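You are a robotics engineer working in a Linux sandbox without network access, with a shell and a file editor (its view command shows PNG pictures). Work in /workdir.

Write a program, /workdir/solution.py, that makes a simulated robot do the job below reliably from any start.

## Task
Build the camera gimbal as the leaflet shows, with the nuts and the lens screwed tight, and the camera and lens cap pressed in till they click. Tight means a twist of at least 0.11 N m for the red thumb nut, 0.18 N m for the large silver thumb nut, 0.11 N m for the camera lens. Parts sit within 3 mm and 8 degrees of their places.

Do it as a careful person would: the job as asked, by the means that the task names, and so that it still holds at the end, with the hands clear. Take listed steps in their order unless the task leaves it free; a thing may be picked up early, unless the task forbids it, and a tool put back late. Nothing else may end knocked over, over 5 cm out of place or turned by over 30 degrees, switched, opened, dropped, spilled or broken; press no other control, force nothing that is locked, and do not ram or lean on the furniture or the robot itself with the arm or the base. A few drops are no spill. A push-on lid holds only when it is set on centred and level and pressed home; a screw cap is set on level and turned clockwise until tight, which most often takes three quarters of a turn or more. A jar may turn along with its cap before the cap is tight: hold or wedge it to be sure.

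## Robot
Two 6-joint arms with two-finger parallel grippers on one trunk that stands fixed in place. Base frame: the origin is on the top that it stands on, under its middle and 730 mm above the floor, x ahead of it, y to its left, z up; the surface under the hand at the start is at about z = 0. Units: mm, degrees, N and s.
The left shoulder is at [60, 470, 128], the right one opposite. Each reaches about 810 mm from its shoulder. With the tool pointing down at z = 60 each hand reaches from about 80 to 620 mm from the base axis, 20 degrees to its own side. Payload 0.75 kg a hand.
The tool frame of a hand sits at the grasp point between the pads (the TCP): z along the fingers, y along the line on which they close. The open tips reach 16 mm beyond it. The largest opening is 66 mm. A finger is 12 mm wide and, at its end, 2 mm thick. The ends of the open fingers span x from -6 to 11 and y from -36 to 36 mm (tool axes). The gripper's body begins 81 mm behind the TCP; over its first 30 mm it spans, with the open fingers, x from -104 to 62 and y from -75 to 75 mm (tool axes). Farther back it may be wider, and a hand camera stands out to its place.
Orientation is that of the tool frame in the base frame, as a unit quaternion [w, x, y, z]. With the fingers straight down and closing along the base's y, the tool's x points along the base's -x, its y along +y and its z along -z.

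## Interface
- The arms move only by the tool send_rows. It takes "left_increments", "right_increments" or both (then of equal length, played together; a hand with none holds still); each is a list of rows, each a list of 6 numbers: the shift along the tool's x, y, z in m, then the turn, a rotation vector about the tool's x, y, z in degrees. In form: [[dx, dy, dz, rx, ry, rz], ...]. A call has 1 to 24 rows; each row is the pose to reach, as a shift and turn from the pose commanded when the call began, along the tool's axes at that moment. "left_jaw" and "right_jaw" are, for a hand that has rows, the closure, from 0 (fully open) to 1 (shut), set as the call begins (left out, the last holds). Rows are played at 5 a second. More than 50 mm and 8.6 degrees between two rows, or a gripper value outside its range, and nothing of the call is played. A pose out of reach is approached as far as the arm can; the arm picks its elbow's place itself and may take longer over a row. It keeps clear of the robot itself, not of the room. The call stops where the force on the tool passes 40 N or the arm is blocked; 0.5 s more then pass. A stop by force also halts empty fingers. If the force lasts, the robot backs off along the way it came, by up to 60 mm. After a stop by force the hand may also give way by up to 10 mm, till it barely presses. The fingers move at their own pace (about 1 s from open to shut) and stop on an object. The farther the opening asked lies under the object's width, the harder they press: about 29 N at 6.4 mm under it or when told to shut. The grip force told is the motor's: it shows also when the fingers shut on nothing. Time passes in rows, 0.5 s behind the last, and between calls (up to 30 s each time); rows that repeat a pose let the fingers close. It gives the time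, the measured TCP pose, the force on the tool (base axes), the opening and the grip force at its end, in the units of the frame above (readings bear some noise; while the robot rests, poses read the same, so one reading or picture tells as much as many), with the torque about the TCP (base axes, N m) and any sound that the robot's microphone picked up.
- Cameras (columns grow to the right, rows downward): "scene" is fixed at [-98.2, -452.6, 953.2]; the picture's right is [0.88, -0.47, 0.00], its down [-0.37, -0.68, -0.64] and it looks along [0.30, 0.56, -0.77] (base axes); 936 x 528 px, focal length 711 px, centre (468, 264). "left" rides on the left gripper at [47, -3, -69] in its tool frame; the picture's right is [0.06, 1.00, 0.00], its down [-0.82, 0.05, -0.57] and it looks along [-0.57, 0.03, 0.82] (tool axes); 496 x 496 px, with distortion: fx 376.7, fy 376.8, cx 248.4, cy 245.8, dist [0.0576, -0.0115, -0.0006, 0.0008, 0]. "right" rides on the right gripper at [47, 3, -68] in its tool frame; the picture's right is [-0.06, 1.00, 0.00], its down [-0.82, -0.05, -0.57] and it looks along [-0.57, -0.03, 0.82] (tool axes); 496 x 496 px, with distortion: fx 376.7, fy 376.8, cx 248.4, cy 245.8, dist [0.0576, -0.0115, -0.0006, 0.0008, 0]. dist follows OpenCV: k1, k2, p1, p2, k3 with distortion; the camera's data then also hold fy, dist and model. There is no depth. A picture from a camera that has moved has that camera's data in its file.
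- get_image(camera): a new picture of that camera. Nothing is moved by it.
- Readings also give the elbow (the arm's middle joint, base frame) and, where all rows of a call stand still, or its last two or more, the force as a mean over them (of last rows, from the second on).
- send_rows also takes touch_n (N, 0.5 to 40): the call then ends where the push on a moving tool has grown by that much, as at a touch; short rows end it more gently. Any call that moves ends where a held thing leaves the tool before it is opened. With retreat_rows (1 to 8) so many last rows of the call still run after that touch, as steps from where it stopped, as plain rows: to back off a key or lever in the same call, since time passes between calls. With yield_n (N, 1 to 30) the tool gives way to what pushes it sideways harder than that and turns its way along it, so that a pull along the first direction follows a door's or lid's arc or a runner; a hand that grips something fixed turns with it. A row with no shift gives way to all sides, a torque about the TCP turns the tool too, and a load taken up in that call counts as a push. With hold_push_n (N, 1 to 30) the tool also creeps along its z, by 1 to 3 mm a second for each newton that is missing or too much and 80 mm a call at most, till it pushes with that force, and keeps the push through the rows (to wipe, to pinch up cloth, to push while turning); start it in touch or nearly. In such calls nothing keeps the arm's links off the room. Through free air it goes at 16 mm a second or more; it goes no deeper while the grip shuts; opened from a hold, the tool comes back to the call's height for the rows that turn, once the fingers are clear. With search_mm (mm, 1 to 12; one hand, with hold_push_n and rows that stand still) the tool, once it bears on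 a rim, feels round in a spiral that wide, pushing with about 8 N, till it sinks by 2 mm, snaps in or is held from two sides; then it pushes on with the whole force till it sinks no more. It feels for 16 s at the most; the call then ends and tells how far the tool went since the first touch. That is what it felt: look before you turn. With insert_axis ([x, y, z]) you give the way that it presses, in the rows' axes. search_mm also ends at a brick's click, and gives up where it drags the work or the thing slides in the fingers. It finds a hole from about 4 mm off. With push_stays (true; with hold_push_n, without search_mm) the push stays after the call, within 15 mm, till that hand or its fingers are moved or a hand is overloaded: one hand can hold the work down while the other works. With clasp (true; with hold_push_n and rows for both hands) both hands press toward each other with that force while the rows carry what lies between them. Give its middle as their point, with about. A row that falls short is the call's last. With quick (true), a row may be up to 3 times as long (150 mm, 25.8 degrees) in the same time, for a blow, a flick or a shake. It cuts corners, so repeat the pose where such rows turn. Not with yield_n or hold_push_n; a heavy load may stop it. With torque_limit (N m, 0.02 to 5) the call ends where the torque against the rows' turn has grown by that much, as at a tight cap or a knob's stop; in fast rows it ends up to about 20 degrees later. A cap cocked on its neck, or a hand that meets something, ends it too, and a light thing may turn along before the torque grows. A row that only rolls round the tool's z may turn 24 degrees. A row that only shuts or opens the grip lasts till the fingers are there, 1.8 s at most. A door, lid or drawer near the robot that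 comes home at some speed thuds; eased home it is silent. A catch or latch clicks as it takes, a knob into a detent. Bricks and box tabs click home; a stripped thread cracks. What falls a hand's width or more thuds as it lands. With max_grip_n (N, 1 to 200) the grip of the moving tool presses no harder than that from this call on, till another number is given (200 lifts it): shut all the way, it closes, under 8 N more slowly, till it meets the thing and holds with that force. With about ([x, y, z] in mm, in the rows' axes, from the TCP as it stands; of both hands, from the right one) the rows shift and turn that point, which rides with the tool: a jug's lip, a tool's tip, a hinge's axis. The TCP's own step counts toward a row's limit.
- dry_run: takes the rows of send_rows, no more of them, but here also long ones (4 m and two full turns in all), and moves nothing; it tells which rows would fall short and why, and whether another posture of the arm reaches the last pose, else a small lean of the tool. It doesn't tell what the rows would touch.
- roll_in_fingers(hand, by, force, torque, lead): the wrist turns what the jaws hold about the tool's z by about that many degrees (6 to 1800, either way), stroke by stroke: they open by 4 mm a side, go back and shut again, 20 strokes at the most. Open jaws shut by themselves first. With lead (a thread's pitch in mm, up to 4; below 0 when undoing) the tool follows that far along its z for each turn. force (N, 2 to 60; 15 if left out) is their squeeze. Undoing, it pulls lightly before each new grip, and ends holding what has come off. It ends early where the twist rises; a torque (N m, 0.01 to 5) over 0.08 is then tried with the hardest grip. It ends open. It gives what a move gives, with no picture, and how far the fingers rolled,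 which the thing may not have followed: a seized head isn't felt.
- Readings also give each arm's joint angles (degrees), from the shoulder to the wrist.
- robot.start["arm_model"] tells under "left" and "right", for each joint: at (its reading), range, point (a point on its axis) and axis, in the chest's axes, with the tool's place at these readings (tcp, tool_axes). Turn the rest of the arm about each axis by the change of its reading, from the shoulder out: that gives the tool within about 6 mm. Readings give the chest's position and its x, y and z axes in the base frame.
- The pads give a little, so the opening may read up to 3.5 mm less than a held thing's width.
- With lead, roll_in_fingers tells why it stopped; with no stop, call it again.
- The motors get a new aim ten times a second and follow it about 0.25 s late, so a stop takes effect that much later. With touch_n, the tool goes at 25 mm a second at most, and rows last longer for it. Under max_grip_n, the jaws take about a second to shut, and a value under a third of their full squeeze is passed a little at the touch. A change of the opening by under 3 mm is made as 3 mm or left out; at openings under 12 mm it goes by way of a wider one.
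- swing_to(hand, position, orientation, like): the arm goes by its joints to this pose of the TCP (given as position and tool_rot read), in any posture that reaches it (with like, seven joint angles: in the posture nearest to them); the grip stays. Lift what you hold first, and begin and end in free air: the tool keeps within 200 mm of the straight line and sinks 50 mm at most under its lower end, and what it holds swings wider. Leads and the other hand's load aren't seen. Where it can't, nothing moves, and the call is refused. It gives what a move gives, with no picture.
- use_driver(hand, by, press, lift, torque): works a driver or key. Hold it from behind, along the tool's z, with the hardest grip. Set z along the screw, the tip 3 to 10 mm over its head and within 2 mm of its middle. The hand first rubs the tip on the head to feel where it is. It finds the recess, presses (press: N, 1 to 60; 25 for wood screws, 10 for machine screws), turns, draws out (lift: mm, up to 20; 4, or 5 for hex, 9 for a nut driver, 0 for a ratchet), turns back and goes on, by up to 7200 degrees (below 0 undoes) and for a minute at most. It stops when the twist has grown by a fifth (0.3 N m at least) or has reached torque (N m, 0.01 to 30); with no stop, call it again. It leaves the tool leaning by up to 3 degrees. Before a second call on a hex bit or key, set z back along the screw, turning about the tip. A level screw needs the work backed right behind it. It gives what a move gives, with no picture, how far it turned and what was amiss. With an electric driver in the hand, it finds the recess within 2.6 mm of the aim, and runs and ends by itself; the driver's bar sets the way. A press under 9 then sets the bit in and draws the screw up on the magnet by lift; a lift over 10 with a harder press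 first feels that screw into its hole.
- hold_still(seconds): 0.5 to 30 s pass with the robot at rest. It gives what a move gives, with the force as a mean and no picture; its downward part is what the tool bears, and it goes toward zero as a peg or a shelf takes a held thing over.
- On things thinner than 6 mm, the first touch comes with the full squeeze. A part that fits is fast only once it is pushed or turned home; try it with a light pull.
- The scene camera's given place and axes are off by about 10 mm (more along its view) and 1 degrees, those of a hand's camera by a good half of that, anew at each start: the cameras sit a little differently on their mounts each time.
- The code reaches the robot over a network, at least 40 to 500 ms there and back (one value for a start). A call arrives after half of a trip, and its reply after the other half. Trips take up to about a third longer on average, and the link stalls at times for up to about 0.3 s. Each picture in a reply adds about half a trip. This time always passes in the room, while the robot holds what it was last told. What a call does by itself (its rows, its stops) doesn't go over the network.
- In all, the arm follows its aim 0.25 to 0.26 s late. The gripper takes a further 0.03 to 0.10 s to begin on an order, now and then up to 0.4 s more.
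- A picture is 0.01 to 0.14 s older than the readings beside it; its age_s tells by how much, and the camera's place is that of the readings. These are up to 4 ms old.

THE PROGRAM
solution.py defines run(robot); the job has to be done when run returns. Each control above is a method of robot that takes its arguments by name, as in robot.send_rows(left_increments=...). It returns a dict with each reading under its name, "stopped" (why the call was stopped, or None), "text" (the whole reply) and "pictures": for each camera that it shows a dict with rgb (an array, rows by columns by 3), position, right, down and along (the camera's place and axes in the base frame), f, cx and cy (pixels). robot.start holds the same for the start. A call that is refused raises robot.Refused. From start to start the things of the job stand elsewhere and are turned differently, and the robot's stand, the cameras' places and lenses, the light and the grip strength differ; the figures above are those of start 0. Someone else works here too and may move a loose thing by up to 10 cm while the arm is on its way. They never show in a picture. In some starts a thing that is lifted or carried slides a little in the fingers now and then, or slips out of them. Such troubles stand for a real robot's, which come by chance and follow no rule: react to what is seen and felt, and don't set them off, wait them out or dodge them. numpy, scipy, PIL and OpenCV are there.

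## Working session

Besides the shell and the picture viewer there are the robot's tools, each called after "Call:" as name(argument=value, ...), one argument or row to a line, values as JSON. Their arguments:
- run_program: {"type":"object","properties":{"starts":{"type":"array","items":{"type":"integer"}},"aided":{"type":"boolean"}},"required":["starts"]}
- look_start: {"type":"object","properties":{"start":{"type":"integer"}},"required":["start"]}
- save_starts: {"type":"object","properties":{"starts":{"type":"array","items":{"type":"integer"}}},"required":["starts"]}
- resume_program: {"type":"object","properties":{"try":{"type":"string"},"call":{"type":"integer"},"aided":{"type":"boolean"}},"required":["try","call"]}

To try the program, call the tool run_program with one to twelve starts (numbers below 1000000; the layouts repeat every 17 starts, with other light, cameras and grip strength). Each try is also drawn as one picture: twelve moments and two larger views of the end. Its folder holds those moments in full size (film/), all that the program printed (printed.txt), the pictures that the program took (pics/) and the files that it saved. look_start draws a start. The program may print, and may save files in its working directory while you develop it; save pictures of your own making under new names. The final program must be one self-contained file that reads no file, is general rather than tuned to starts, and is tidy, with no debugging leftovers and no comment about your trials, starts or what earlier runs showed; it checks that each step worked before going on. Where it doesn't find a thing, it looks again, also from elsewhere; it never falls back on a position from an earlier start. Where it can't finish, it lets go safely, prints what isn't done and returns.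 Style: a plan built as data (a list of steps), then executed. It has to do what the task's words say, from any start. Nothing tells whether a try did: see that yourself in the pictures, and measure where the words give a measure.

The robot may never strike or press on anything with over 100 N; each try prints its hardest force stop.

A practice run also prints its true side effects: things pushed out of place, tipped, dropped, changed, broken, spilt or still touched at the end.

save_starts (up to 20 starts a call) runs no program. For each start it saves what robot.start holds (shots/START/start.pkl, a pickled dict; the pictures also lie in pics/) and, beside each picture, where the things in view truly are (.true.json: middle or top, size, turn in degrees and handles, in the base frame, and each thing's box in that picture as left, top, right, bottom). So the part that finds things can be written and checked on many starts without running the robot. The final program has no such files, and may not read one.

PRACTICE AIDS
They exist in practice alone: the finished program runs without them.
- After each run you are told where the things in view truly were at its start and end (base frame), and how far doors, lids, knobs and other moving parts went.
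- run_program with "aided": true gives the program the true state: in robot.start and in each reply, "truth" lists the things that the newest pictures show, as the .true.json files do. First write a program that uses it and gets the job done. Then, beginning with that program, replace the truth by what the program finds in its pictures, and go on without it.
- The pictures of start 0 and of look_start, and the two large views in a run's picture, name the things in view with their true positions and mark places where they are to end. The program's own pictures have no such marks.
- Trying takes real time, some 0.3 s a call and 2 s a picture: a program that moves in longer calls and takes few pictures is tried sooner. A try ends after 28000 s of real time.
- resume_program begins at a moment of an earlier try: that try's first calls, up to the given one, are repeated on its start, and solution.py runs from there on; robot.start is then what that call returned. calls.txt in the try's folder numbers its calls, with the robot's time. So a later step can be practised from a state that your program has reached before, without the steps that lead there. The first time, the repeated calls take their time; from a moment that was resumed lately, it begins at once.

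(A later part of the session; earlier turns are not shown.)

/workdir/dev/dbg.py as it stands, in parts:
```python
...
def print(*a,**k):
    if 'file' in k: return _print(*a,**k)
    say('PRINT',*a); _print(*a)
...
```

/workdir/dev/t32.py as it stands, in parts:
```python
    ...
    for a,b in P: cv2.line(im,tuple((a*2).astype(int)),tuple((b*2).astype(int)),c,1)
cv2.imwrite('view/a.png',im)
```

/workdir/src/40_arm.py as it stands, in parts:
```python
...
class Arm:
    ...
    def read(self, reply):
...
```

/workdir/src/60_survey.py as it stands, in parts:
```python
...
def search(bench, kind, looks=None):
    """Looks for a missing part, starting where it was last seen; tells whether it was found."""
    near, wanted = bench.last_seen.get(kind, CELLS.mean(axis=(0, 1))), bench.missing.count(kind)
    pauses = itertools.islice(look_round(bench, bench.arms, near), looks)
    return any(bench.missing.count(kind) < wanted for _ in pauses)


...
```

Call:
run_program(
  starts=[100,101,102,103,104,105,106,107,108,109,110,111],
)

```text
start 100: the program ran to its end; ended at 2950 s after 1824 calls; force stops 0; side effects: none; picture: runs/054_start100/film.png
truly, at the start (base frame, mm): gimbal mounting plate middle [128.0, 267.0, 24.0], turned -92.0 degrees; tall blue damper middle [451.0, 131.0, 8.0], turned 7.0 degrees; short white damper middle [301.0, 140.0, 6.0], turned 20.0 degrees; tall blue damper middle [128.0, 22.0, 8.0], turned -112.0 degrees; short white damper middle [436.0, 54.0, 6.0], turned -77.0 degrees; tall blue damper middle [102.0, 85.0, 8.0], turned 17.0 degrees; short white damper middle [414.0, 216.0, 6.0], turned 147.0 degrees; tall blue damper middle [172.0, 395.0, 8.0], turned -27.0 degrees; short white damper middle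 [320.0, 451.0, 6.0], turned -120.0 degrees; floating plate middle [439.0, 357.0, 20.0], turned -52.0 degrees; pan motor middle [354.0, -134.0, 10.0], turned -127.0 degrees; gimbal yoke middle [115.0, -132.0, 33.0], turned -84.0 degrees; red thumb nut middle [502.0, 162.0, 6.0], turned 44.0 degrees; red thumb nut middle [322.0, 79.0, 6.0], turned 20.0 degrees; red thumb nut middle [401.0, 117.0, 6.0], turned 58.0 degrees; red thumb nut middle [180.0, -24.0, 6.0], turned 20.0 degrees
truly, at the end (base frame, mm): gimbal mounting plate middle [270.0, 234.0, 24.0], turned 9.0 degrees; short white damper middle [309.0, 277.0, 32.0], turned -59.0 degrees; short white damper middle [220.0, 262.0, 32.0], turned 127.0 degrees; floating plate middle [270.0, 234.0, 42.0], turned -171.0 degrees; pan motor middle [270.0, 234.0, 36.0], turned -108.0 degrees; gimbal yoke middle [270.0, 233.0, 79.0], turned 9.0 degrees; red thumb nut middle [321.0, 206.0, 44.0], turned 156.0 degrees; red thumb nut middle [231.0, 191.0, 44.0], turned -19.0 degrees; red thumb nut middle [219.0, 262.0, 44.0], turned 19.0 degrees; red thumb nut middle [310.0, 277.0, 44.0], turned 82.0 degrees; survey camera middle [270.0, 233.0, 98.0], turned 9.0 degrees; camera lens middle [270.0, 233.0, 129.0], turned 104.0 degrees; lens cap middle [270.0, 233.0, 142.0], turned 128.0 degrees; propeller blade middle [355.0, -604.0, 67.0], turned 90.0 degrees; cracked propeller blade middle [264.0, -518.0, 5.0], turned -87.0 degrees; red scrap tray middle [470.0, -480.0, 11.0], turned -90.0 degrees
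The gimbal is built.

start 101: the program ran to its end; ended at 1857 s after 1230 calls; force stops 0; side effects: none; picture: runs/054_start101/film.png
truly, at the start (base frame, mm): gimbal mounting plate middle [339.0, 42.0, 24.0], turned -106.0 degrees; tall blue damper middle [147.0, -6.0, 8.0], turned 16.0 degrees; short white damper middle [287.0, 267.0, 6.0], turned -33.0 degrees; tall blue damper middle [278.0, -70.0, 8.0], turned -67.0 degrees; short white damper middle [123.0, 87.0, 6.0], turned 161.0 degrees; tall blue damper middle [294.0, 366.0, 8.0], turned 3.0 degrees; short white damper middle [181.0, 126.0, 6.0], turned -116.0 degrees; tall blue damper middle [205.0, 86.0, 8.0], turned -163.0 degrees; short white damper middle [347.0, 288.0, 6.0], turned -42.0 degrees; floating plate middle [458.0, 235.0, 20.0], turned -92.0 degrees; pan motor middle [318.0, -217.0, 10.0], turned 153.0 degrees; gimbal yoke middle [413.0, -173.0, 33.0], turned 151.0 degrees; red thumb nut middle [262.0, 186.0, 6.0], turned 157.0 degrees; red thumb nut middle [221.0, 266.0, 6.0], turned 147.0 degrees; red thumb nut middle [447.0, 17.0, 6.0], turned 54.0 degrees; red thumb nut middle [359.0, 150.0, 6.0], turned -64.0 degrees
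truly, at the end (base frame, mm): gimbal mounting plate middle [314.0, 267.0, 31.0], turned -16.0 degrees; tall blue damper middle [346.0, 220.0, 15.0], turned 137.0 degrees; tall blue damper middle [249.0, 19.0, 8.0], turned -44.0 degrees; short white damper middle [123.0, 87.0, 6.0], turned 161.0 degrees; tall blue damper middle [259.0, 247.0, 28.0], turned -17.0 degrees; short white damper middle [181.0, 126.0, 6.0], turned -116.0 degrees; tall blue damper middle [279.0, 315.0, 28.0], turned -142.0 degrees; short white damper middle [189.0, 199.0, 6.0], turned -82.0 degrees; floating plate middle [466.0, 283.0, 20.0], turned -52.0 degrees; pan motor middle [318.0, -217.0, 10.0], turned 153.0 degrees; gimbal yoke middle [413.0, -173.0, 33.0], turned 151.0 degrees; red thumb nut middle [262.0, 186.0, 6.0], turned 157.0 degrees; red thumb nut middle [221.0, 266.0, 6.0], turned 147.0 degrees; red thumb nut middle [447.0, 17.0, 6.0], turned 54.0 degrees; red thumb nut middle [359.0, 150.0, 6.0], turned -64.0 degrees; large silver thumb nut middle [353.0, -67.0, 7.0], turned 28.0 degrees
set out the mounting plate: the left hand was stopped on its way: stopped in row 14 (left hand): the held thing left the tool; the commanded pose is now the measured one
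put on the blue damper 3: the gimbal is not where it was
put on the blue damper 3: no room for the hand to fit the blue damper 3
put on the blue damper 3: no room for the hand to fit the blue damper 3
put on the blue damper 3: no room for the hand to fit the blue damper 3
put on the blue damper 3: no room for the hand to fit the blue damper 3
put on the blue damper 3: no room for the hand to fit the blue damper 3
put on the blue damper 3: no room for the hand to fit the blue damper 3
put on the blue damper 3: no room for the hand to fit the blue damper 3
put on the blue damper 3: no room for the hand to fit the blue damper 3
put on the blue damper 3: no room for the hand to fit the blue damper 3
put on the blue damper 3: no room for the hand to fit the blue damper 3
put on the blue damper 3: no room for the hand to fit the blue damper 3
Not done: put on the blue damper 3; put on the blue damper 4; put on the floating plate; put on the white damper 1; put on the white damper 2; put on the white damper 3; put on the white damper 4; put on the red thumb nut 1; tighten the red thumb nut 1; put on the red thumb nut 2; tighten the red thumb nut 2; put on the red thumb nut 3; tighten the red thumb nut 3; put on the red thumb nut 4; tighten the red thumb nut 4; put on the pan motor; put on the yoke; put on the silver thumb nut; tighten the silver thumb nut; put on the camera; press the camera home; put on the lens; tighten the lens; put on the lens cap; press the lens cap home

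start 102: the program ran to its end; ended at 3140 s after 1609 calls; force stops 0; side effects: none; picture: runs/054_start102/film.png
truly, at the start (base frame, mm): gimbal mounting plate middle [267.0, 248.0, 24.0], turned 96.0 degrees; tall blue damper middle [299.0, 5.0, 8.0], turned 125.0 degrees; short white damper middle [357.0, 322.0, 6.0], turned 93.0 degrees; tall blue damper middle [224.0, -6.0, 8.0], turned -95.0 degrees; short white damper middle [136.0, 360.0, 6.0], turned -109.0 degrees; tall blue damper middle [351.0, -31.0, 8.0], turned 71.0 degrees; short white damper middle [375.0, 134.0, 6.0], turned 172.0 degrees; tall blue damper middle [431.0, 83.0, 8.0], turned 125.0 degrees; short white damper middle [343.0, 415.0, 6.0], turned 126.0 degrees; floating plate middle [462.0, 280.0, 20.0], turned -90.0 degrees; pan motor middle [479.0, 11.0, 10.0], turned -144.0 degrees; gimbal yoke middle [360.0, -121.0, 33.0], turned 138.0 degrees; red thumb nut middle [300.0, 379.0, 6.0], turned 64.0 degrees; red thumb nut middle [400.0, 28.0, 6.0], turned -59.0 degrees; red thumb nut middle [405.0, -35.0, 6.0], turned 101.0 degrees; red thumb nut middle [468.0, 411.0, 6.0], turned -3.0 degrees
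truly, at the end (base frame, mm): gimbal mounting plate middle [242.0, 193.0, 24.0], turned 87.0 degrees; short white damper middle [209.0, 240.0, 32.0], turned 44.0 degrees; short white damper middle [276.0, 145.0, 32.0], turned -64.0 degrees; tall blue damper middle [276.0, 145.0, 14.0], turned 72.0 degrees; short white damper middle [204.0, 149.0, 32.0], turned 147.0 degrees; tall blue damper middle [204.0, 149.0, 14.0], turned 108.0 degrees; floating plate middle [242.0, 193.0, 42.0], turned 87.0 degrees; pan motor middle [242.0, 193.0, 36.0], turned -147.0 degrees; gimbal yoke middle [242.0, 193.0, 79.0], turned -93.0 degrees; red thumb nut middle [209.0, 240.0, 44.0], turned -18.0 degrees; red thumb nut middle [204.0, 148.0, 44.0], turned -99.0 degrees; red thumb nut middle [276.0, 145.0, 44.0], turned 68.0 degrees; red thumb nut middle [281.0, 237.0, 44.0], turned -66.0 degrees; large silver thumb nut middle [242.0, 193.0, 58.0], turned -135.0 degrees; survey camera middle [242.0, 193.0, 98.0], turned 87.0 degrees; camera lens middle [242.0, 193.0, 129.0], turned -114.0 degrees
put on the blue damper 4: the blue damper is not where it was
The gimbal is built.

start 103: the program ran to its end; ended at 3218 s after 1802 calls; force stops 0; side effects: none; picture: runs/054_start103/film.png
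truly, at the start (base frame, mm): gimbal mounting plate middle [328.0, 62.0, 24.0], turned 13.0 degrees; tall blue damper middle [440.0, 152.0, 8.0], turned 139.0 degrees; short white damper middle [361.0, 154.0, 6.0], turned -96.0 degrees; tall blue damper middle [263.0, 195.0, 8.0], turned 4.0 degrees; short white damper middle [240.0, 322.0, 6.0], turned 174.0 degrees; tall blue damper middle [299.0, 289.0, 8.0], turned -147.0 degrees; short white damper middle [106.0, 218.0, 6.0], turned 13.0 degrees; tall blue damper middle [339.0, 383.0, 8.0], turned -157.0 degrees; short white damper middle [274.0, 395.0, 6.0], turned 126.0 degrees; floating plate middle [417.0, 267.0, 20.0], turned -85.0 degrees; pan motor middle [180.0, -293.0, 10.0], turned -89.0 degrees; gimbal yoke middle [235.0, -189.0, 33.0], turned -12.0 degrees; red thumb nut middle [212.0, 136.0, 6.0], turned 165.0 degrees; red thumb nut middle [220.0, -46.0, 6.0], turned -29.0 degrees; red thumb nut middle [150.0, 167.0, 6.0], turned -8.0 degrees; red thumb nut middle [214.0, 77.0, 6.0], turned 120.0 degrees
truly, at the end (base frame, mm): gimbal mounting plate middle [374.0, 430.0, 24.0], turned 60.0 degrees; short white damper middle [366.0, 488.0, 32.0], turned -26.0 degrees; floating plate middle [375.0, 430.0, 42.0], turned 60.0 degrees; pan motor middle [375.0, 431.0, 36.0], turned -73.0 degrees; gimbal yoke middle [375.0, 431.0, 79.0], turned 60.0 degrees; red thumb nut middle [366.0, 488.0, 44.0], turned -163.0 degrees; red thumb nut middle [383.0, 372.0, 44.0], turned -7.0 degrees; red thumb nut middle [320.0, 409.0, 44.0], turned 38.0 degrees; red thumb nut middle [429.0, 452.0, 44.0], turned 166.0 degrees; survey camera middle [375.0, 431.0, 98.0], turned 60.0 degrees; lens cap middle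 [375.0, 431.0, 142.0], turned 53.0 degrees; propeller blade middle [305.0, -554.0, 67.0], turned 90.0 degrees; red scrap tray middle [420.0, -430.0, 11.0], turned -90.0 degrees; spinner cap middle [305.0, -650.0, 94.0], turned -90.0 degrees; hub plate middle [305.0, -650.0, 80.0], turned -90.0 degrees; cracked propeller blade middle [214.0, -468.0, 5.0], turned -87.0 degrees
put on the camera: the camera has shifted in the fingers
put on the lens: the lens has shifted in the fingers
The gimbal is built.

start 104: the program ran to its end; ended at 2846 s after 1767 calls; force stops 1, the hardest at 40 N; side effects: none; picture: runs/054_start104/film.png
truly, at the start (base frame, mm): gimbal mounting plate middle [279.0, -20.0, 24.0], turned 140.0 degrees; tall blue damper middle [438.0, 136.0, 8.0], turned -17.0 degrees; short white damper middle [225.0, 280.0, 6.0], turned 76.0 degrees; short white damper middle [229.0, 230.0, 6.0], turned -54.0 degrees; tall blue damper middle [199.0, 342.0, 8.0], turned 150.0 degrees; short white damper middle [152.0, 159.0, 6.0], turned -164.0 degrees; tall blue damper middle [120.0, -43.0, 8.0], turned 146.0 degrees; short white damper middle [277.0, 264.0, 6.0], turned 49.0 degrees; floating plate middle [412.0, 230.0, 20.0], turned -90.0 degrees; pan motor middle [369.0, -161.0, 10.0], turned 167.0 degrees; gimbal yoke middle [139.0, -254.0, 33.0], turned 160.0 degrees; red thumb nut middle [114.0, 248.0, 6.0], turned 34.0 degrees; red thumb nut middle [299.0, 313.0, 6.0], turned -94.0 degrees; red thumb nut middle [502.0, 312.0, 6.0], turned 95.0 degrees; red thumb nut middle [302.0, 421.0, 6.0], turned -18.0 degrees; large silver thumb nut middle [283.0, -280.0, 7.0], turned -92.0 degrees
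truly, at the end (base frame, mm): gimbal mounting plate middle [348.0, 380.0, 24.0], turned -168.0 degrees; tall blue damper middle [400.0, 354.0, 14.0], turned 46.0 degrees; short white damper middle [400.0, 355.0, 32.0], turned 98.0 degrees; tall blue damper middle [311.0, 335.0, 14.0], turned -134.0 degrees; short white damper middle [296.0, 405.0, 32.0], turned -23.0 degrees; short white damper middle [385.0, 424.0, 32.0], turned -124.0 degrees; short white damper middle [310.0, 335.0, 32.0], turned 62.0 degrees; floating plate middle [348.0, 380.0, 42.0], turned 13.0 degrees; pan motor middle [349.0, 379.0, 36.0], turned -100.0 degrees; gimbal yoke middle [348.0, 380.0, 79.0], turned -168.0 degrees; red thumb nut middle [385.0, 425.0, 44.0], turned 159.0 degrees; red thumb nut middle [311.0, 335.0, 44.0], turned -142.0 degrees; red thumb nut middle [401.0, 354.0, 44.0], turned 114.0 degrees; red thumb nut middle [295.0, 405.0, 44.0], turned -44.0 degrees; large silver thumb nut middle [348.0, 380.0, 58.0], turned 2.0 degrees; survey camera middle [348.0, 380.0, 98.0], turned -167.0 degrees
put on the lens cap: the left hand was stopped on its way: stopped in row 24 (left hand): the force on the tool passed its limit at 40 N (the readings are from after the stop); the commanded pose is now the measured one
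The gimbal is built.

start 105: the program ran to its end; ended at 2690 s after 1643 calls; force stops 0; side effects: none; picture: runs/054_start105/film.png
truly, at the start (base frame, mm): gimbal mounting plate middle [350.0, 18.0, 24.0], turned -94.0 degrees; tall blue damper middle [494.0, -9.0, 8.0], turned 154.0 degrees; short white damper middle [163.0, 270.0, 6.0], turned 40.0 degrees; tall blue damper middle [320.0, -128.0, 8.0], turned -109.0 degrees; short white damper middle [484.0, 379.0, 6.0], turned 56.0 degrees; tall blue damper middle [223.0, 129.0, 8.0], turned 108.0 degrees; short white damper middle [303.0, 235.0, 6.0], turned -93.0 degrees; tall blue damper middle [401.0, 148.0, 8.0], turned -64.0 degrees; short white damper middle [83.0, 245.0, 6.0], turned 153.0 degrees; floating plate middle [466.0, 242.0, 20.0], turned -94.0 degrees; pan motor middle [247.0, 69.0, 10.0], turned 104.0 degrees; gimbal yoke middle [205.0, -160.0, 33.0], turned -17.0 degrees; red thumb nut middle [436.0, 110.0, 6.0], turned -94.0 degrees; red thumb nut middle [451.0, -24.0, 6.0], turned 93.0 degrees; red thumb nut middle [261.0, 216.0, 6.0], turned -164.0 degrees; red thumb nut middle [368.0, 218.0, 6.0], turned 166.0 degrees
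truly, at the end (base frame, mm): gimbal mounting plate middle [362.0, 346.0, 24.0], turned -57.0 degrees; short white damper middle [357.0, 288.0, 32.0], turned 132.0 degrees; short white damper middle [307.0, 364.0, 32.0], turned -102.0 degrees; floating plate middle [362.0, 345.0, 42.0], turned -57.0 degrees; pan motor middle [362.0, 345.0, 36.0], turned 127.0 degrees; gimbal yoke middle [362.0, 345.0, 79.0], turned 124.0 degrees; red thumb nut middle [357.0, 288.0, 44.0], turned -78.0 degrees; red thumb nut middle [417.0, 327.0, 44.0], turned 88.0 degrees; red thumb nut middle [307.0, 365.0, 44.0], turned -165.0 degrees; red thumb nut middle [367.0, 404.0, 44.0], turned 159.0 degrees; survey camera middle [362.0, 345.0, 98.0], turned 124.0 degrees; camera lens middle [362.0, 345.0, 129.0], turned 151.0 degrees; lens cap middle [362.0, 345.0, 142.0], turned 119.0 degrees; propeller blade middle [355.0, -604.0, 67.0], turned 90.0 degrees; red scrap tray middle [470.0, -480.0, 11.0], turned -90.0 degrees; propeller leaflet middle [631.0, -700.0, 133.0], turned -90.0 degrees
The gimbal is built.

start 106: the program ran to its end; ended at 2778 s after 1727 calls; force stops 0; side effects: none; picture: runs/054_start106/film.png
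truly, at the start (base frame, mm): gimbal mounting plate middle [377.0, -33.0, 24.0], turned 89.0 degrees; tall blue damper middle [218.0, 42.0, 8.0], turned 66.0 degrees; short white damper middle [440.0, 173.0, 6.0], turned -178.0 degrees; tall blue damper middle [286.0, -12.0, 8.0], turned -134.0 degrees; short white damper middle [157.0, 53.0, 6.0], turned 142.0 degrees; tall blue damper middle [280.0, 386.0, 8.0], turned -144.0 degrees; short white damper middle [251.0, 118.0, 6.0], turned -149.0 degrees; tall blue damper middle [132.0, 277.0, 8.0], turned 129.0 degrees; short white damper middle [393.0, 283.0, 6.0], turned -42.0 degrees; floating plate middle [351.0, 139.0, 20.0], turned 96.0 degrees; pan motor middle [76.0, -220.0, 10.0], turned -173.0 degrees; gimbal yoke middle [212.0, -134.0, 33.0], turned -48.0 degrees; red thumb nut middle [275.0, 432.0, 6.0], turned -136.0 degrees; red thumb nut middle [262.0, 321.0, 6.0], turned -106.0 degrees; red thumb nut middle [202.0, 305.0, 6.0], turned -141.0 degrees; red thumb nut middle [186.0, 197.0, 6.0], turned 30.0 degrees
truly, at the end (base frame, mm): gimbal mounting plate middle [373.0, 372.0, 24.0], turned -166.0 degrees; short white damper middle [426.0, 348.0, 32.0], turned -98.0 degrees; short white damper middle [409.0, 417.0, 32.0], turned -74.0 degrees; short white damper middle [320.0, 395.0, 32.0], turned -104.0 degrees; floating plate middle [373.0, 372.0, 42.0], turned 14.0 degrees; pan motor middle [373.0, 372.0, 36.0], turned 160.0 degrees; gimbal yoke middle [373.0, 372.0, 79.0], turned 14.0 degrees; red thumb nut middle [409.0, 418.0, 44.0], turned -163.0 degrees; red thumb nut middle [320.0, 395.0, 44.0], turned -123.0 degrees; red thumb nut middle [427.0, 348.0, 44.0], turned -81.0 degrees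; red thumb nut middle [338.0, 326.0, 44.0], turned 37.0 degrees; survey camera middle [373.0, 372.0, 98.0], turned 14.0 degrees; camera lens middle [373.0, 372.0, 129.0], turned -170.0 degrees; lens cap middle [373.0, 372.0, 142.0], turned 38.0 degrees; red scrap tray middle [420.0, -480.0, 11.0], turned -90.0 degrees; propeller blade middle [305.0, -604.0, 67.0], turned 90.0 degrees
The gimbal is built.

start 107: the program ran to its end; ended at 3585 s after 1945 calls; force stops 0; side effects: none; picture: runs/054_start107/film.png
truly, at the start (base frame, mm): gimbal mounting plate middle [257.0, 59.0, 24.0], turned 63.0 degrees; tall blue damper middle [384.0, 151.0, 8.0], turned 122.0 degrees; short white damper middle [259.0, -100.0, 6.0], turned -175.0 degrees; tall blue damper middle [135.0, -33.0, 8.0], turned -17.0 degrees; short white damper middle [435.0, -7.0, 6.0], turned 161.0 degrees; tall blue damper middle [151.0, 141.0, 8.0], turned 125.0 degrees; short white damper middle [153.0, 335.0, 6.0], turned -170.0 degrees; tall blue damper middle [78.0, 103.0, 8.0], turned -72.0 degrees; short white damper middle [198.0, 210.0, 6.0], turned -34.0 degrees; floating plate middle [364.0, 364.0, 20.0], turned 51.0 degrees; pan motor middle [237.0, -198.0, 10.0], turned -2.0 degrees; gimbal yoke middle [519.0, -304.0, 33.0], turned -38.0 degrees; red thumb nut middle [410.0, 106.0, 6.0], turned -107.0 degrees; red thumb nut middle [287.0, 187.0, 6.0], turned 99.0 degrees; red thumb nut middle [208.0, 421.0, 6.0], turned 147.0 degrees; red thumb nut middle [133.0, 212.0, 6.0], turned 55.0 degrees
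truly, at the end (base frame, mm): gimbal mounting plate middle [330.0, 350.0, 24.0], turned 93.0 degrees; short white damper middle [368.0, 305.0, 32.0], turned -125.0 degrees; tall blue damper middle [368.0, 306.0, 14.0], turned -101.0 degrees; short white damper middle [296.0, 303.0, 32.0], turned -88.0 degrees; tall blue damper middle [296.0, 302.0, 14.0], turned 29.0 degrees; short white damper middle [292.0, 394.0, 32.0], turned -21.0 degrees; floating plate middle [330.0, 349.0, 42.0], turned 93.0 degrees; pan motor middle [330.0, 349.0, 36.0], turned -169.0 degrees; gimbal yoke middle [330.0, 349.0, 79.0], turned -87.0 degrees; red thumb nut middle [296.0, 302.0, 44.0], turned -81.0 degrees; red thumb nut middle [292.0, 394.0, 44.0], turned 77.0 degrees; red thumb nut middle [368.0, 306.0, 44.0], turned 102.0 degrees; red thumb nut middle [364.0, 397.0, 44.0], turned 138.0 degrees; survey camera middle [330.0, 349.0, 98.0], turned 93.0 degrees; camera lens middle [330.0, 349.0, 129.0], turned 36.0 degrees; lens cap middle [330.0, 349.0, 142.0], turned 37.0 degrees
set out the mounting plate: the floating plate is not where it was
put on the floating plate: the floating plate has shifted in the fingers
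put on the floating plate: the floating plate has shifted in the fingers
put on the floating plate: the floating plate has shifted in the fingers
put on the pan motor: the pan motor has shifted in the fingers
The gimbal is built.

start 108: the program ran to its end; ended at 3556 s after 1915 calls; force stops 0; side effects: none; picture: runs/054_start108/film.png
truly, at the start (base frame, mm): gimbal mounting plate middle [365.0, 16.0, 24.0], turned -86.0 degrees; tall blue damper middle [132.0, 154.0, 8.0], turned 87.0 degrees; short white damper middle [250.0, -103.0, 6.0], turned -174.0 degrees; tall blue damper middle [454.0, 306.0, 8.0], turned 151.0 degrees; short white damper middle [357.0, -115.0, 6.0], turned -112.0 degrees; tall blue damper middle [306.0, 333.0, 8.0], turned -5.0 degrees; short white damper middle [165.0, 251.0, 6.0], turned 175.0 degrees; tall blue damper middle [286.0, 377.0, 8.0], turned 94.0 degrees; short white damper middle [299.0, 156.0, 6.0], turned 136.0 degrees; floating plate middle [404.0, 163.0, 20.0], turned -23.0 degrees; pan motor middle [455.0, -185.0, 10.0], turned 86.0 degrees; gimbal yoke middle [72.0, -137.0, 33.0], turned -167.0 degrees; red thumb nut middle [238.0, -7.0, 6.0], turned 172.0 degrees; red thumb nut middle [407.0, -110.0, 6.0], turned -76.0 degrees; red thumb nut middle [248.0, 284.0, 6.0], turned -163.0 degrees; red thumb nut middle [291.0, 239.0, 6.0], turned 69.0 degrees
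truly, at the end (base frame, mm): gimbal mounting plate middle [356.0, 340.0, 24.0], turned -74.0 degrees; tall blue damper middle [403.0, 307.0, 14.0], turned 148.0 degrees; short white damper middle [334.0, 287.0, 32.0], turned -154.0 degrees; short white damper middle [403.0, 306.0, 32.0], turned -70.0 degrees; tall blue damper middle [334.0, 286.0, 14.0], turned -14.0 degrees; short white damper middle [308.0, 374.0, 32.0], turned 143.0 degrees; floating plate middle [355.0, 340.0, 42.0], turned 107.0 degrees; pan motor middle [356.0, 340.0, 36.0], turned 153.0 degrees; gimbal yoke middle [356.0, 340.0, 79.0], turned 107.0 degrees; red thumb nut middle [334.0, 286.0, 44.0], turned 178.0 degrees; red thumb nut middle [403.0, 306.0, 44.0], turned -74.0 degrees; red thumb nut middle [377.0, 395.0, 44.0], turned -103.0 degrees; red thumb nut middle [308.0, 374.0, 44.0], turned 48.0 degrees; large silver thumb nut middle [355.0, 340.0, 58.0], turned -71.0 degrees; survey camera middle [356.0, 340.0, 98.0], turned 107.0 degrees; camera lens middle [356.0, 340.0, 129.0], turned -20.0 degrees
put on the floating plate: the floating plate has shifted in the fingers
put on the red thumb nut 2: the red thumb nut is not where it was
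The gimbal is built.

start 109: the program ran to its end; ended at 2895 s after 1786 calls; force stops 0; side effects: none; picture: runs/054_start109/film.png
truly, at the start (base frame, mm): gimbal mounting plate middle [327.0, -53.0, 24.0], turned 141.0 degrees; tall blue damper middle [131.0, -138.0, 8.0], turned 156.0 degrees; short white damper middle [186.0, -57.0, 6.0], turned -101.0 degrees; tall blue damper middle [306.0, 222.0, 8.0], turned -102.0 degrees; short white damper middle [159.0, 21.0, 6.0], turned -18.0 degrees; tall blue damper middle [135.0, 120.0, 8.0], turned -76.0 degrees; short white damper middle [308.0, 125.0, 6.0], turned 131.0 degrees; tall blue damper middle [138.0, 338.0, 8.0], turned 15.0 degrees; short white damper middle [229.0, 185.0, 6.0], turned -175.0 degrees; floating plate middle [416.0, 229.0, 20.0], turned -87.0 degrees; pan motor middle [133.0, -214.0, 10.0], turned 50.0 degrees; gimbal yoke middle [301.0, -374.0, 33.0], turned -89.0 degrees; red thumb nut middle [188.0, 369.0, 6.0], turned 83.0 degrees; red thumb nut middle [257.0, 335.0, 6.0], turned -153.0 degrees; red thumb nut middle [115.0, 193.0, 6.0], turned 71.0 degrees; red thumb nut middle [340.0, 77.0, 6.0], turned 23.0 degrees
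truly, at the end (base frame, mm): gimbal mounting plate middle [368.0, 366.0, 24.0], turned -167.0 degrees; short white damper middle [404.0, 412.0, 32.0], turned -9.0 degrees; short white damper middle [421.0, 342.0, 32.0], turned 133.0 degrees; short white damper middle [316.0, 391.0, 32.0], turned 161.0 degrees; short white damper middle [332.0, 321.0, 32.0], turned -141.0 degrees; floating plate middle [368.0, 366.0, 42.0], turned 13.0 degrees; pan motor middle [368.0, 366.0, 36.0], turned 114.0 degrees; gimbal yoke middle [368.0, 366.0, 79.0], turned 13.0 degrees; red thumb nut middle [405.0, 412.0, 44.0], turned -128.0 degrees; red thumb nut middle [332.0, 321.0, 44.0], turned -177.0 degrees; red thumb nut middle [421.0, 342.0, 44.0], turned 125.0 degrees; red thumb nut middle [315.0, 391.0, 44.0], turned 26.0 degrees; survey camera middle [368.0, 366.0, 98.0], turned -167.0 degrees; camera lens middle [368.0, 366.0, 129.0], turned 99.0 degrees; lens cap middle [368.0, 366.0, 143.0], turned -130.0 degrees; propeller blade middle [305.0, -604.0, 67.0], turned 90.0 degrees
The gimbal is built.

start 110: the program ran to its end; ended at 2820 s after 1685 calls; force stops 0; side effects: none; picture: runs/054_start110/film.png
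truly, at the start (base frame, mm): gimbal mounting plate middle [268.0, -150.0, 24.0], turned -104.0 degrees; tall blue damper middle [463.0, -48.0, 8.0], turned -143.0 degrees; short white damper middle [383.0, 221.0, 6.0], turned -29.0 degrees; tall blue damper middle [534.0, 275.0, 8.0], turned -172.0 degrees; short white damper middle [280.0, 18.0, 6.0], turned -157.0 degrees; tall blue damper middle [304.0, -23.0, 8.0], turned 82.0 degrees; short white damper middle [218.0, 17.0, 6.0], turned 78.0 degrees; tall blue damper middle [389.0, 269.0, 8.0], turned 162.0 degrees; short white damper middle [411.0, 359.0, 6.0], turned -33.0 degrees; floating plate middle [462.0, 230.0, 20.0], turned -90.0 degrees; pan motor middle [382.0, -7.0, 10.0], turned -125.0 degrees; gimbal yoke middle [411.0, -150.0, 33.0], turned -64.0 degrees; red thumb nut middle [294.0, 181.0, 6.0], turned 147.0 degrees; red thumb nut middle [290.0, 124.0, 6.0], turned 82.0 degrees; red thumb nut middle [268.0, 248.0, 6.0], turned 53.0 degrees; large silver thumb nut middle [485.0, -176.0, 7.0], turned -90.0 degrees
truly, at the end (base frame, mm): gimbal mounting plate middle [253.0, 202.0, 24.0], turned -129.0 degrees; tall blue damper middle [252.0, 143.0, 14.0], turned -164.0 degrees; short white damper middle [310.0, 215.0, 32.0], turned -67.0 degrees; tall blue damper middle [197.0, 188.0, 14.0], turned 106.0 degrees; short white damper middle [197.0, 188.0, 32.0], turned -178.0 degrees; tall blue damper middle [310.0, 215.0, 14.0], turned 122.0 degrees; short white damper middle [253.0, 143.0, 32.0], turned 69.0 degrees; short white damper middle [254.0, 260.0, 32.0], turned -52.0 degrees; floating plate middle [253.0, 201.0, 42.0], turned -128.0 degrees; pan motor middle [253.0, 201.0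, 36.0], turned -104.0 degrees; gimbal yoke middle [253.0, 201.0, 79.0], turned 51.0 degrees; red thumb nut middle [253.0, 143.0, 44.0], turned -111.0 degrees; red thumb nut middle [254.0, 260.0, 44.0], turned 108.0 degrees; red thumb nut middle [310.0, 215.0, 44.0], turned 54.0 degrees; red thumb nut middle [197.0, 188.0, 44.0], turned 16.0 degrees; large silver thumb nut middle [253.0, 201.0, 58.0], turned 114.0 degrees
put on the blue damper 2: the blue damper is not where it was
The gimbal is built.

start 111: the program ran to its end; ended at 3007 s after 1712 calls; force stops 0; side effects: none; picture: runs/054_start111/film.png
truly, at the start (base frame, mm): gimbal mounting plate middle [360.0, 180.0, 24.0], turned -90.0 degrees; tall blue damper middle [269.0, 201.0, 8.0], turned 144.0 degrees; short white damper middle [362.0, 72.0, 6.0], turned 68.0 degrees; tall blue damper middle [407.0, 288.0, 8.0], turned 145.0 degrees; short white damper middle [246.0, 162.0, 6.0], turned -78.0 degrees; tall blue damper middle [176.0, 534.0, 8.0], turned 41.0 degrees; short white damper middle [241.0, 329.0, 6.0], turned 92.0 degrees; tall blue damper middle [185.0, 258.0, 8.0], turned 167.0 degrees; short white damper middle [388.0, 355.0, 6.0], turned -12.0 degrees; floating plate middle [433.0, 540.0, 20.0], turned 51.0 degrees; pan motor middle [275.0, -2.0, 10.0], turned 8.0 degrees; gimbal yoke middle [202.0, 70.0, 33.0], turned -17.0 degrees; red thumb nut middle [288.0, 279.0, 6.0], turned 96.0 degrees; red thumb nut middle [246.0, 279.0, 6.0], turned 119.0 degrees; red thumb nut middle [434.0, 86.0, 6.0], turned -174.0 degrees; red thumb nut middle [193.0, 447.0, 6.0], turned -83.0 degrees
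truly, at the end (base frame, mm): gimbal mounting plate middle [366.0, 378.0, 24.0], turned -59.0 degrees; tall blue damper middle [312.0, 399.0, 14.0], turned 163.0 degrees; short white damper middle [420.0, 358.0, 32.0], turned 98.0 degrees; short white damper middle [312.0, 400.0, 32.0], turned -37.0 degrees; short white damper middle [358.0, 321.0, 32.0], turned 103.0 degrees; tall blue damper middle [358.0, 321.0, 14.0], turned -174.0 degrees; floating plate middle [366.0, 378.0, 42.0], turned 121.0 degrees; pan motor middle [366.0, 378.0, 36.0], turned 131.0 degrees; gimbal yoke middle [366.0, 379.0, 79.0], turned 121.0 degrees; red thumb nut middle [311.0, 399.0, 44.0], turned 90.0 degrees; red thumb nut middle [373.0, 436.0, 44.0], turned 126.0 degrees; red thumb nut middle [358.0, 320.0, 44.0], turned -164.0 degrees; red thumb nut middle [420.0, 357.0, 44.0], turned 178.0 degrees; large silver thumb nut middle [366.0, 378.0, 58.0], turned 46.0 degrees; survey camera middle [366.0, 379.0, 98.0], turned 120.0 degrees; camera lens middle [366.0, 379.0, 129.0], turned 145.0 degrees
put on the floating plate: the left hand was stopped on its way: stopped in row 1 (left hand): the held thing left the tool; the commanded pose is now the measured one
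put on the red thumb nut 4: the red thumb nut has shifted in the fingers
put on the pan motor: the pan motor has shifted in the fingers
The gimbal is built.
```

View /workdir/runs/054_start101/film.png

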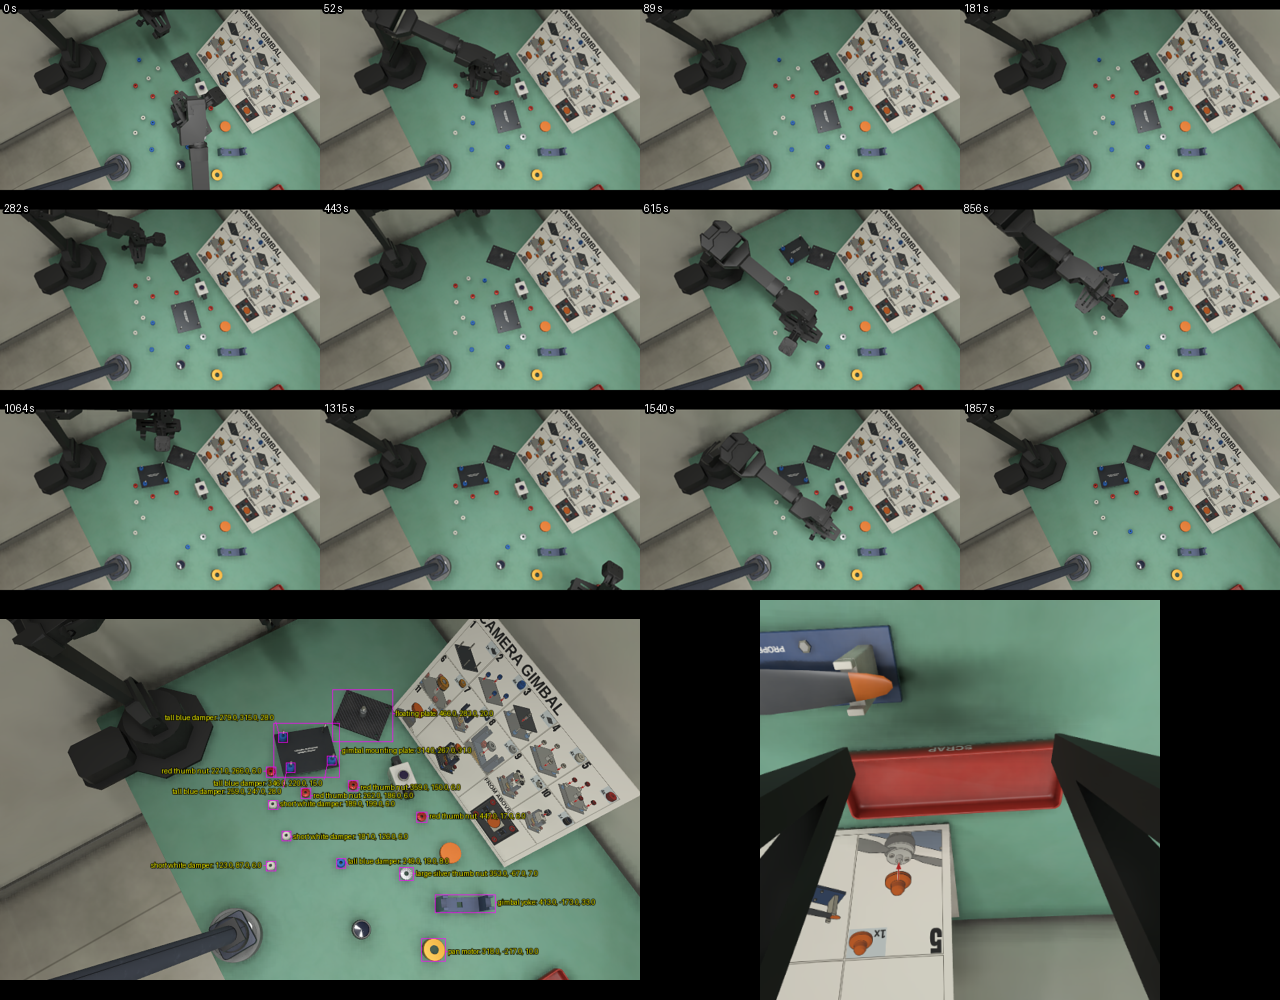

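```bash
cd /workdir; ls runs/054_start101 runs/054_start101/film; ls runs/054_start101/pics | grep png | tr '\n' ' ' | cut -c1-1500; echo; grep -n "stop\|left the" runs/054_start101/calls.txt | head; sed -n 1,3p runs/054_start101/calls.txt; grep -c . runs/054_start104/calls.txt; grep -n "stop" runs/054_start104/calls.txt | head; cat runs/054_start104/printed.txt | cut -c1-200
```

```text
runs/054_start101:
calls.txt
film
film.png
pics
printed.txt
solution.py

runs/054_start101/film:
00_0s.png
01_52s.png
02_89s.png
03_181s.png
04_282s.png
05_443s.png
06_615s.png
07_856s.png
08_1064s.png
09_1315s.png
10_1540s.png
11_1857s.png
000_left.png 000_right.png 000_scene.png 008_left.png 011_left.png 015_left.png 018_left.png 022_left.png 025_left.png 029_left.png 033_left.png 036_left.png 040_left.png 043_left.png 047_left.png 051_left.png 055_left.png 058_left.png 062_left.png 067_left.png 071_left.png 074_right.png 078_right.png 081_right.png 085_right.png 088_right.png 092_right.png 095_right.png 099_right.png 1004_right.png 1011_left.png 102_right.png 1030_left.png 1036_left.png 1040_left.png 1059_left.png 1065_left.png 106_right.png 1070_left.png 1087_left.png 1093_left.png 1097_left.png 109_right.png 1114_left.png 1120_left.png 1124_left.png 113_right.png 1144_left.png 1154_right.png 1160_left.png 116_right.png 1178_left.png 1184_left.png 1188_left.png 1192_left.png 120_right.png 1211_left.png 1220_right.png 1226_left.png 123_right.png 1244_left.png 1251_left.png 1260_right.png 1266_left.png 127_right.png 1290_left.png 132_right.png 135_right.png 179_left.png 183_left.png 203_left.png 208_left.png 211_left.png 230_left.png 235_left.png 239_left.png 259_left.png 263_left.png 267_left.png 272_left.png 276_left.png 280_left.png 285_left.png 291_left.png 295_left.png 300_left.png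 305_left.png 309_left.png 314_left.png 319_left.png 324_left.png 329_left.png 333_left.png 353_left.png 357_left.png 365_left.png 382_left.png 386_left.png 398_left.png 411_left.png 424_left.png 437_left.png 442_left.png 447_left.png 469_left.png 473_left.png 480_left.png 499_left.png 516_left.png 526_left.png 538_left.png 544_

1 0.9 s swing_to
2 2.9 s send_rows
3 3.6 s swing_to
1767
put on the lens cap: the left hand was stopped on its way: stopped in row 24 (left hand): the force on the tool passed its limit at 40 N (the readings are from after the stop); the commanded pose is n
The gimbal is built.
```

```bash
cd /workdir && cat > dev/ps.py <<'E'
# sheet of a run's own pictures: python3 dev/ps.py RUN first last [cols]
import sys,glob,os,cv2,numpy as np
run,a,b=sys.argv[1],int(sys.argv[2]),int(sys.argv[3]); cols=int(sys.argv[4]) if len(sys.argv)>4 else 6
fs=sorted((int(os.path.basename(f).split('_')[0]),f) for f in glob.glob(f'runs/{run}/pics/*.png'))
ims=[]
for n,f in fs:
    if a<=n<=b:
        s=1500//cols; im=cv2.resize((255*(cv2.imread(f)/255.)**.7).astype(np.uint8),(s,s),interpolation=cv2.INTER_AREA); cv2.putText(im,os.path.basename(f)[:-4],(3,14),0,.5,(0,255,255),1); ims.append(im)
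ims+=[np.zeros_like(ims[0])]*(-len(ims)%cols)
cv2.imwrite('view/a.png',np.vstack([np.hstack(ims[i:i+cols]) for i in range(0,len(ims),cols)]))
E
python3 dev/ps.py 054_start101 225 560 7
```

```text
(no output)
```

View /workdir/view/a.png

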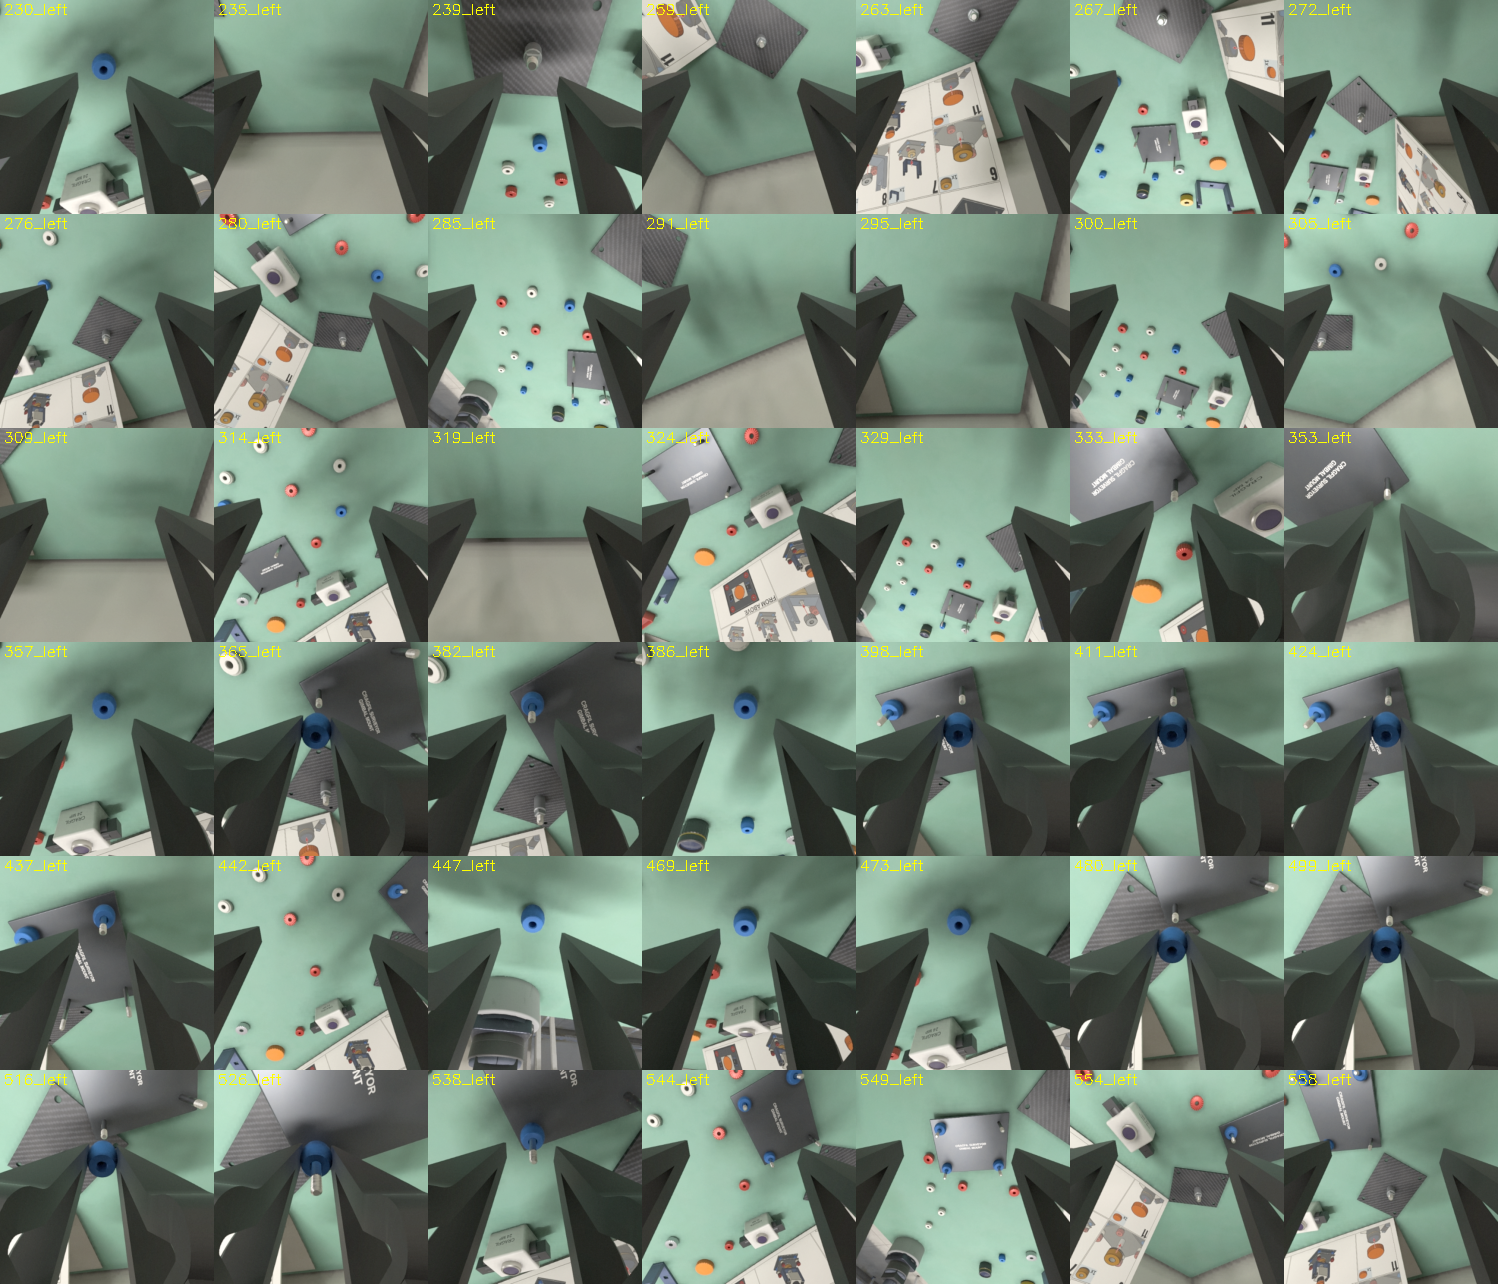

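```bash
cd /workdir && cat > dev/t49.py <<'E'
import re,glob,collections,numpy as np
D=collections.defaultdict(list)
for f in sorted(glob.glob('runs/04[4-8]*/log.txt')+glob.glob('runs/0[5-9]*/log.txt')):
    L=open(f).read().split('\n'); step=''; held=False
    for i,l in enumerate(L):
        if 'STEP' in l: step=l.split('STEP ')[1]; held=False
        if ' HOLD ' in l: held=True
        if 'PRINT' in l: held=False
        m=re.search(r'feel_down (\w+) (\d+) .* part \[(.*?)\]',l)
        if m and held and step.startswith('put on'):
            z=float(m[3].split()[2]); again=any('HOLD' in x for x in L[i+1:i+3]); D[re.sub(r' \d','',step)].append(z)
            if again or m[1]!='True': print(f[5:17],i,step,m[1],z)
for k,v in D.items(): print(k,len(v),np.percentile(v,[0,5,50,95,100]).round(1))
E
python3 dev/t49.py
```

```text
044_start21/ 121 put on the floating plate True 32.66
046_start24/ 36 put on the blue damper 1 True 11.32
046_start26/ 178 put on the blue damper 1 True 15.87
046_start26/ 186 put on the blue damper 1 True 14.82
046_start26/ 242 put on the blue damper 1 True 14.74
046_start26/ 250 put on the blue damper 1 True 14.82
046_start26/ 260 put on the blue damper 1 True 14.66
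046_start26/ 288 put on the blue damper 1 True 13.83
047_start29/ 206 put on the floating plate True 31.95
048_start43/ 481 put on the red thumb nut 4 False 34.71
048_start43/ 592 put on the red thumb nut 4 False 36.05
048_start43/ 673 put on the red thumb nut 4 False 33.44
put on the blue damper 109 [ 2.5  5.2  5.7 14.3 15.9]
put on the floating plate 27 [18.1 19.2 21.7 29.4 32.7]
put on the white damper 96 [23.3 24.8 25.6 26.1 26.4]
put on the red thumb nut 98 [33.4 41.9 42.4 43.  43.6]
put on the pan motor 23 [24.3 24.6 25.8 26.2 28.3]
put on the yoke 21 [44.6 44.9 46.  48.  48.1]
put on the silver thumb nut 21 [58.7 58.7 59.2 59.6 60.3]
put on the camera 21 [76.  76.1 76.5 77.  77. ]
put on the lens 21 [116.2 116.4 116.7 117.1 117.2]
put on the lens cap 21 [136.5 137.  137.6 138.1 140.2]
```

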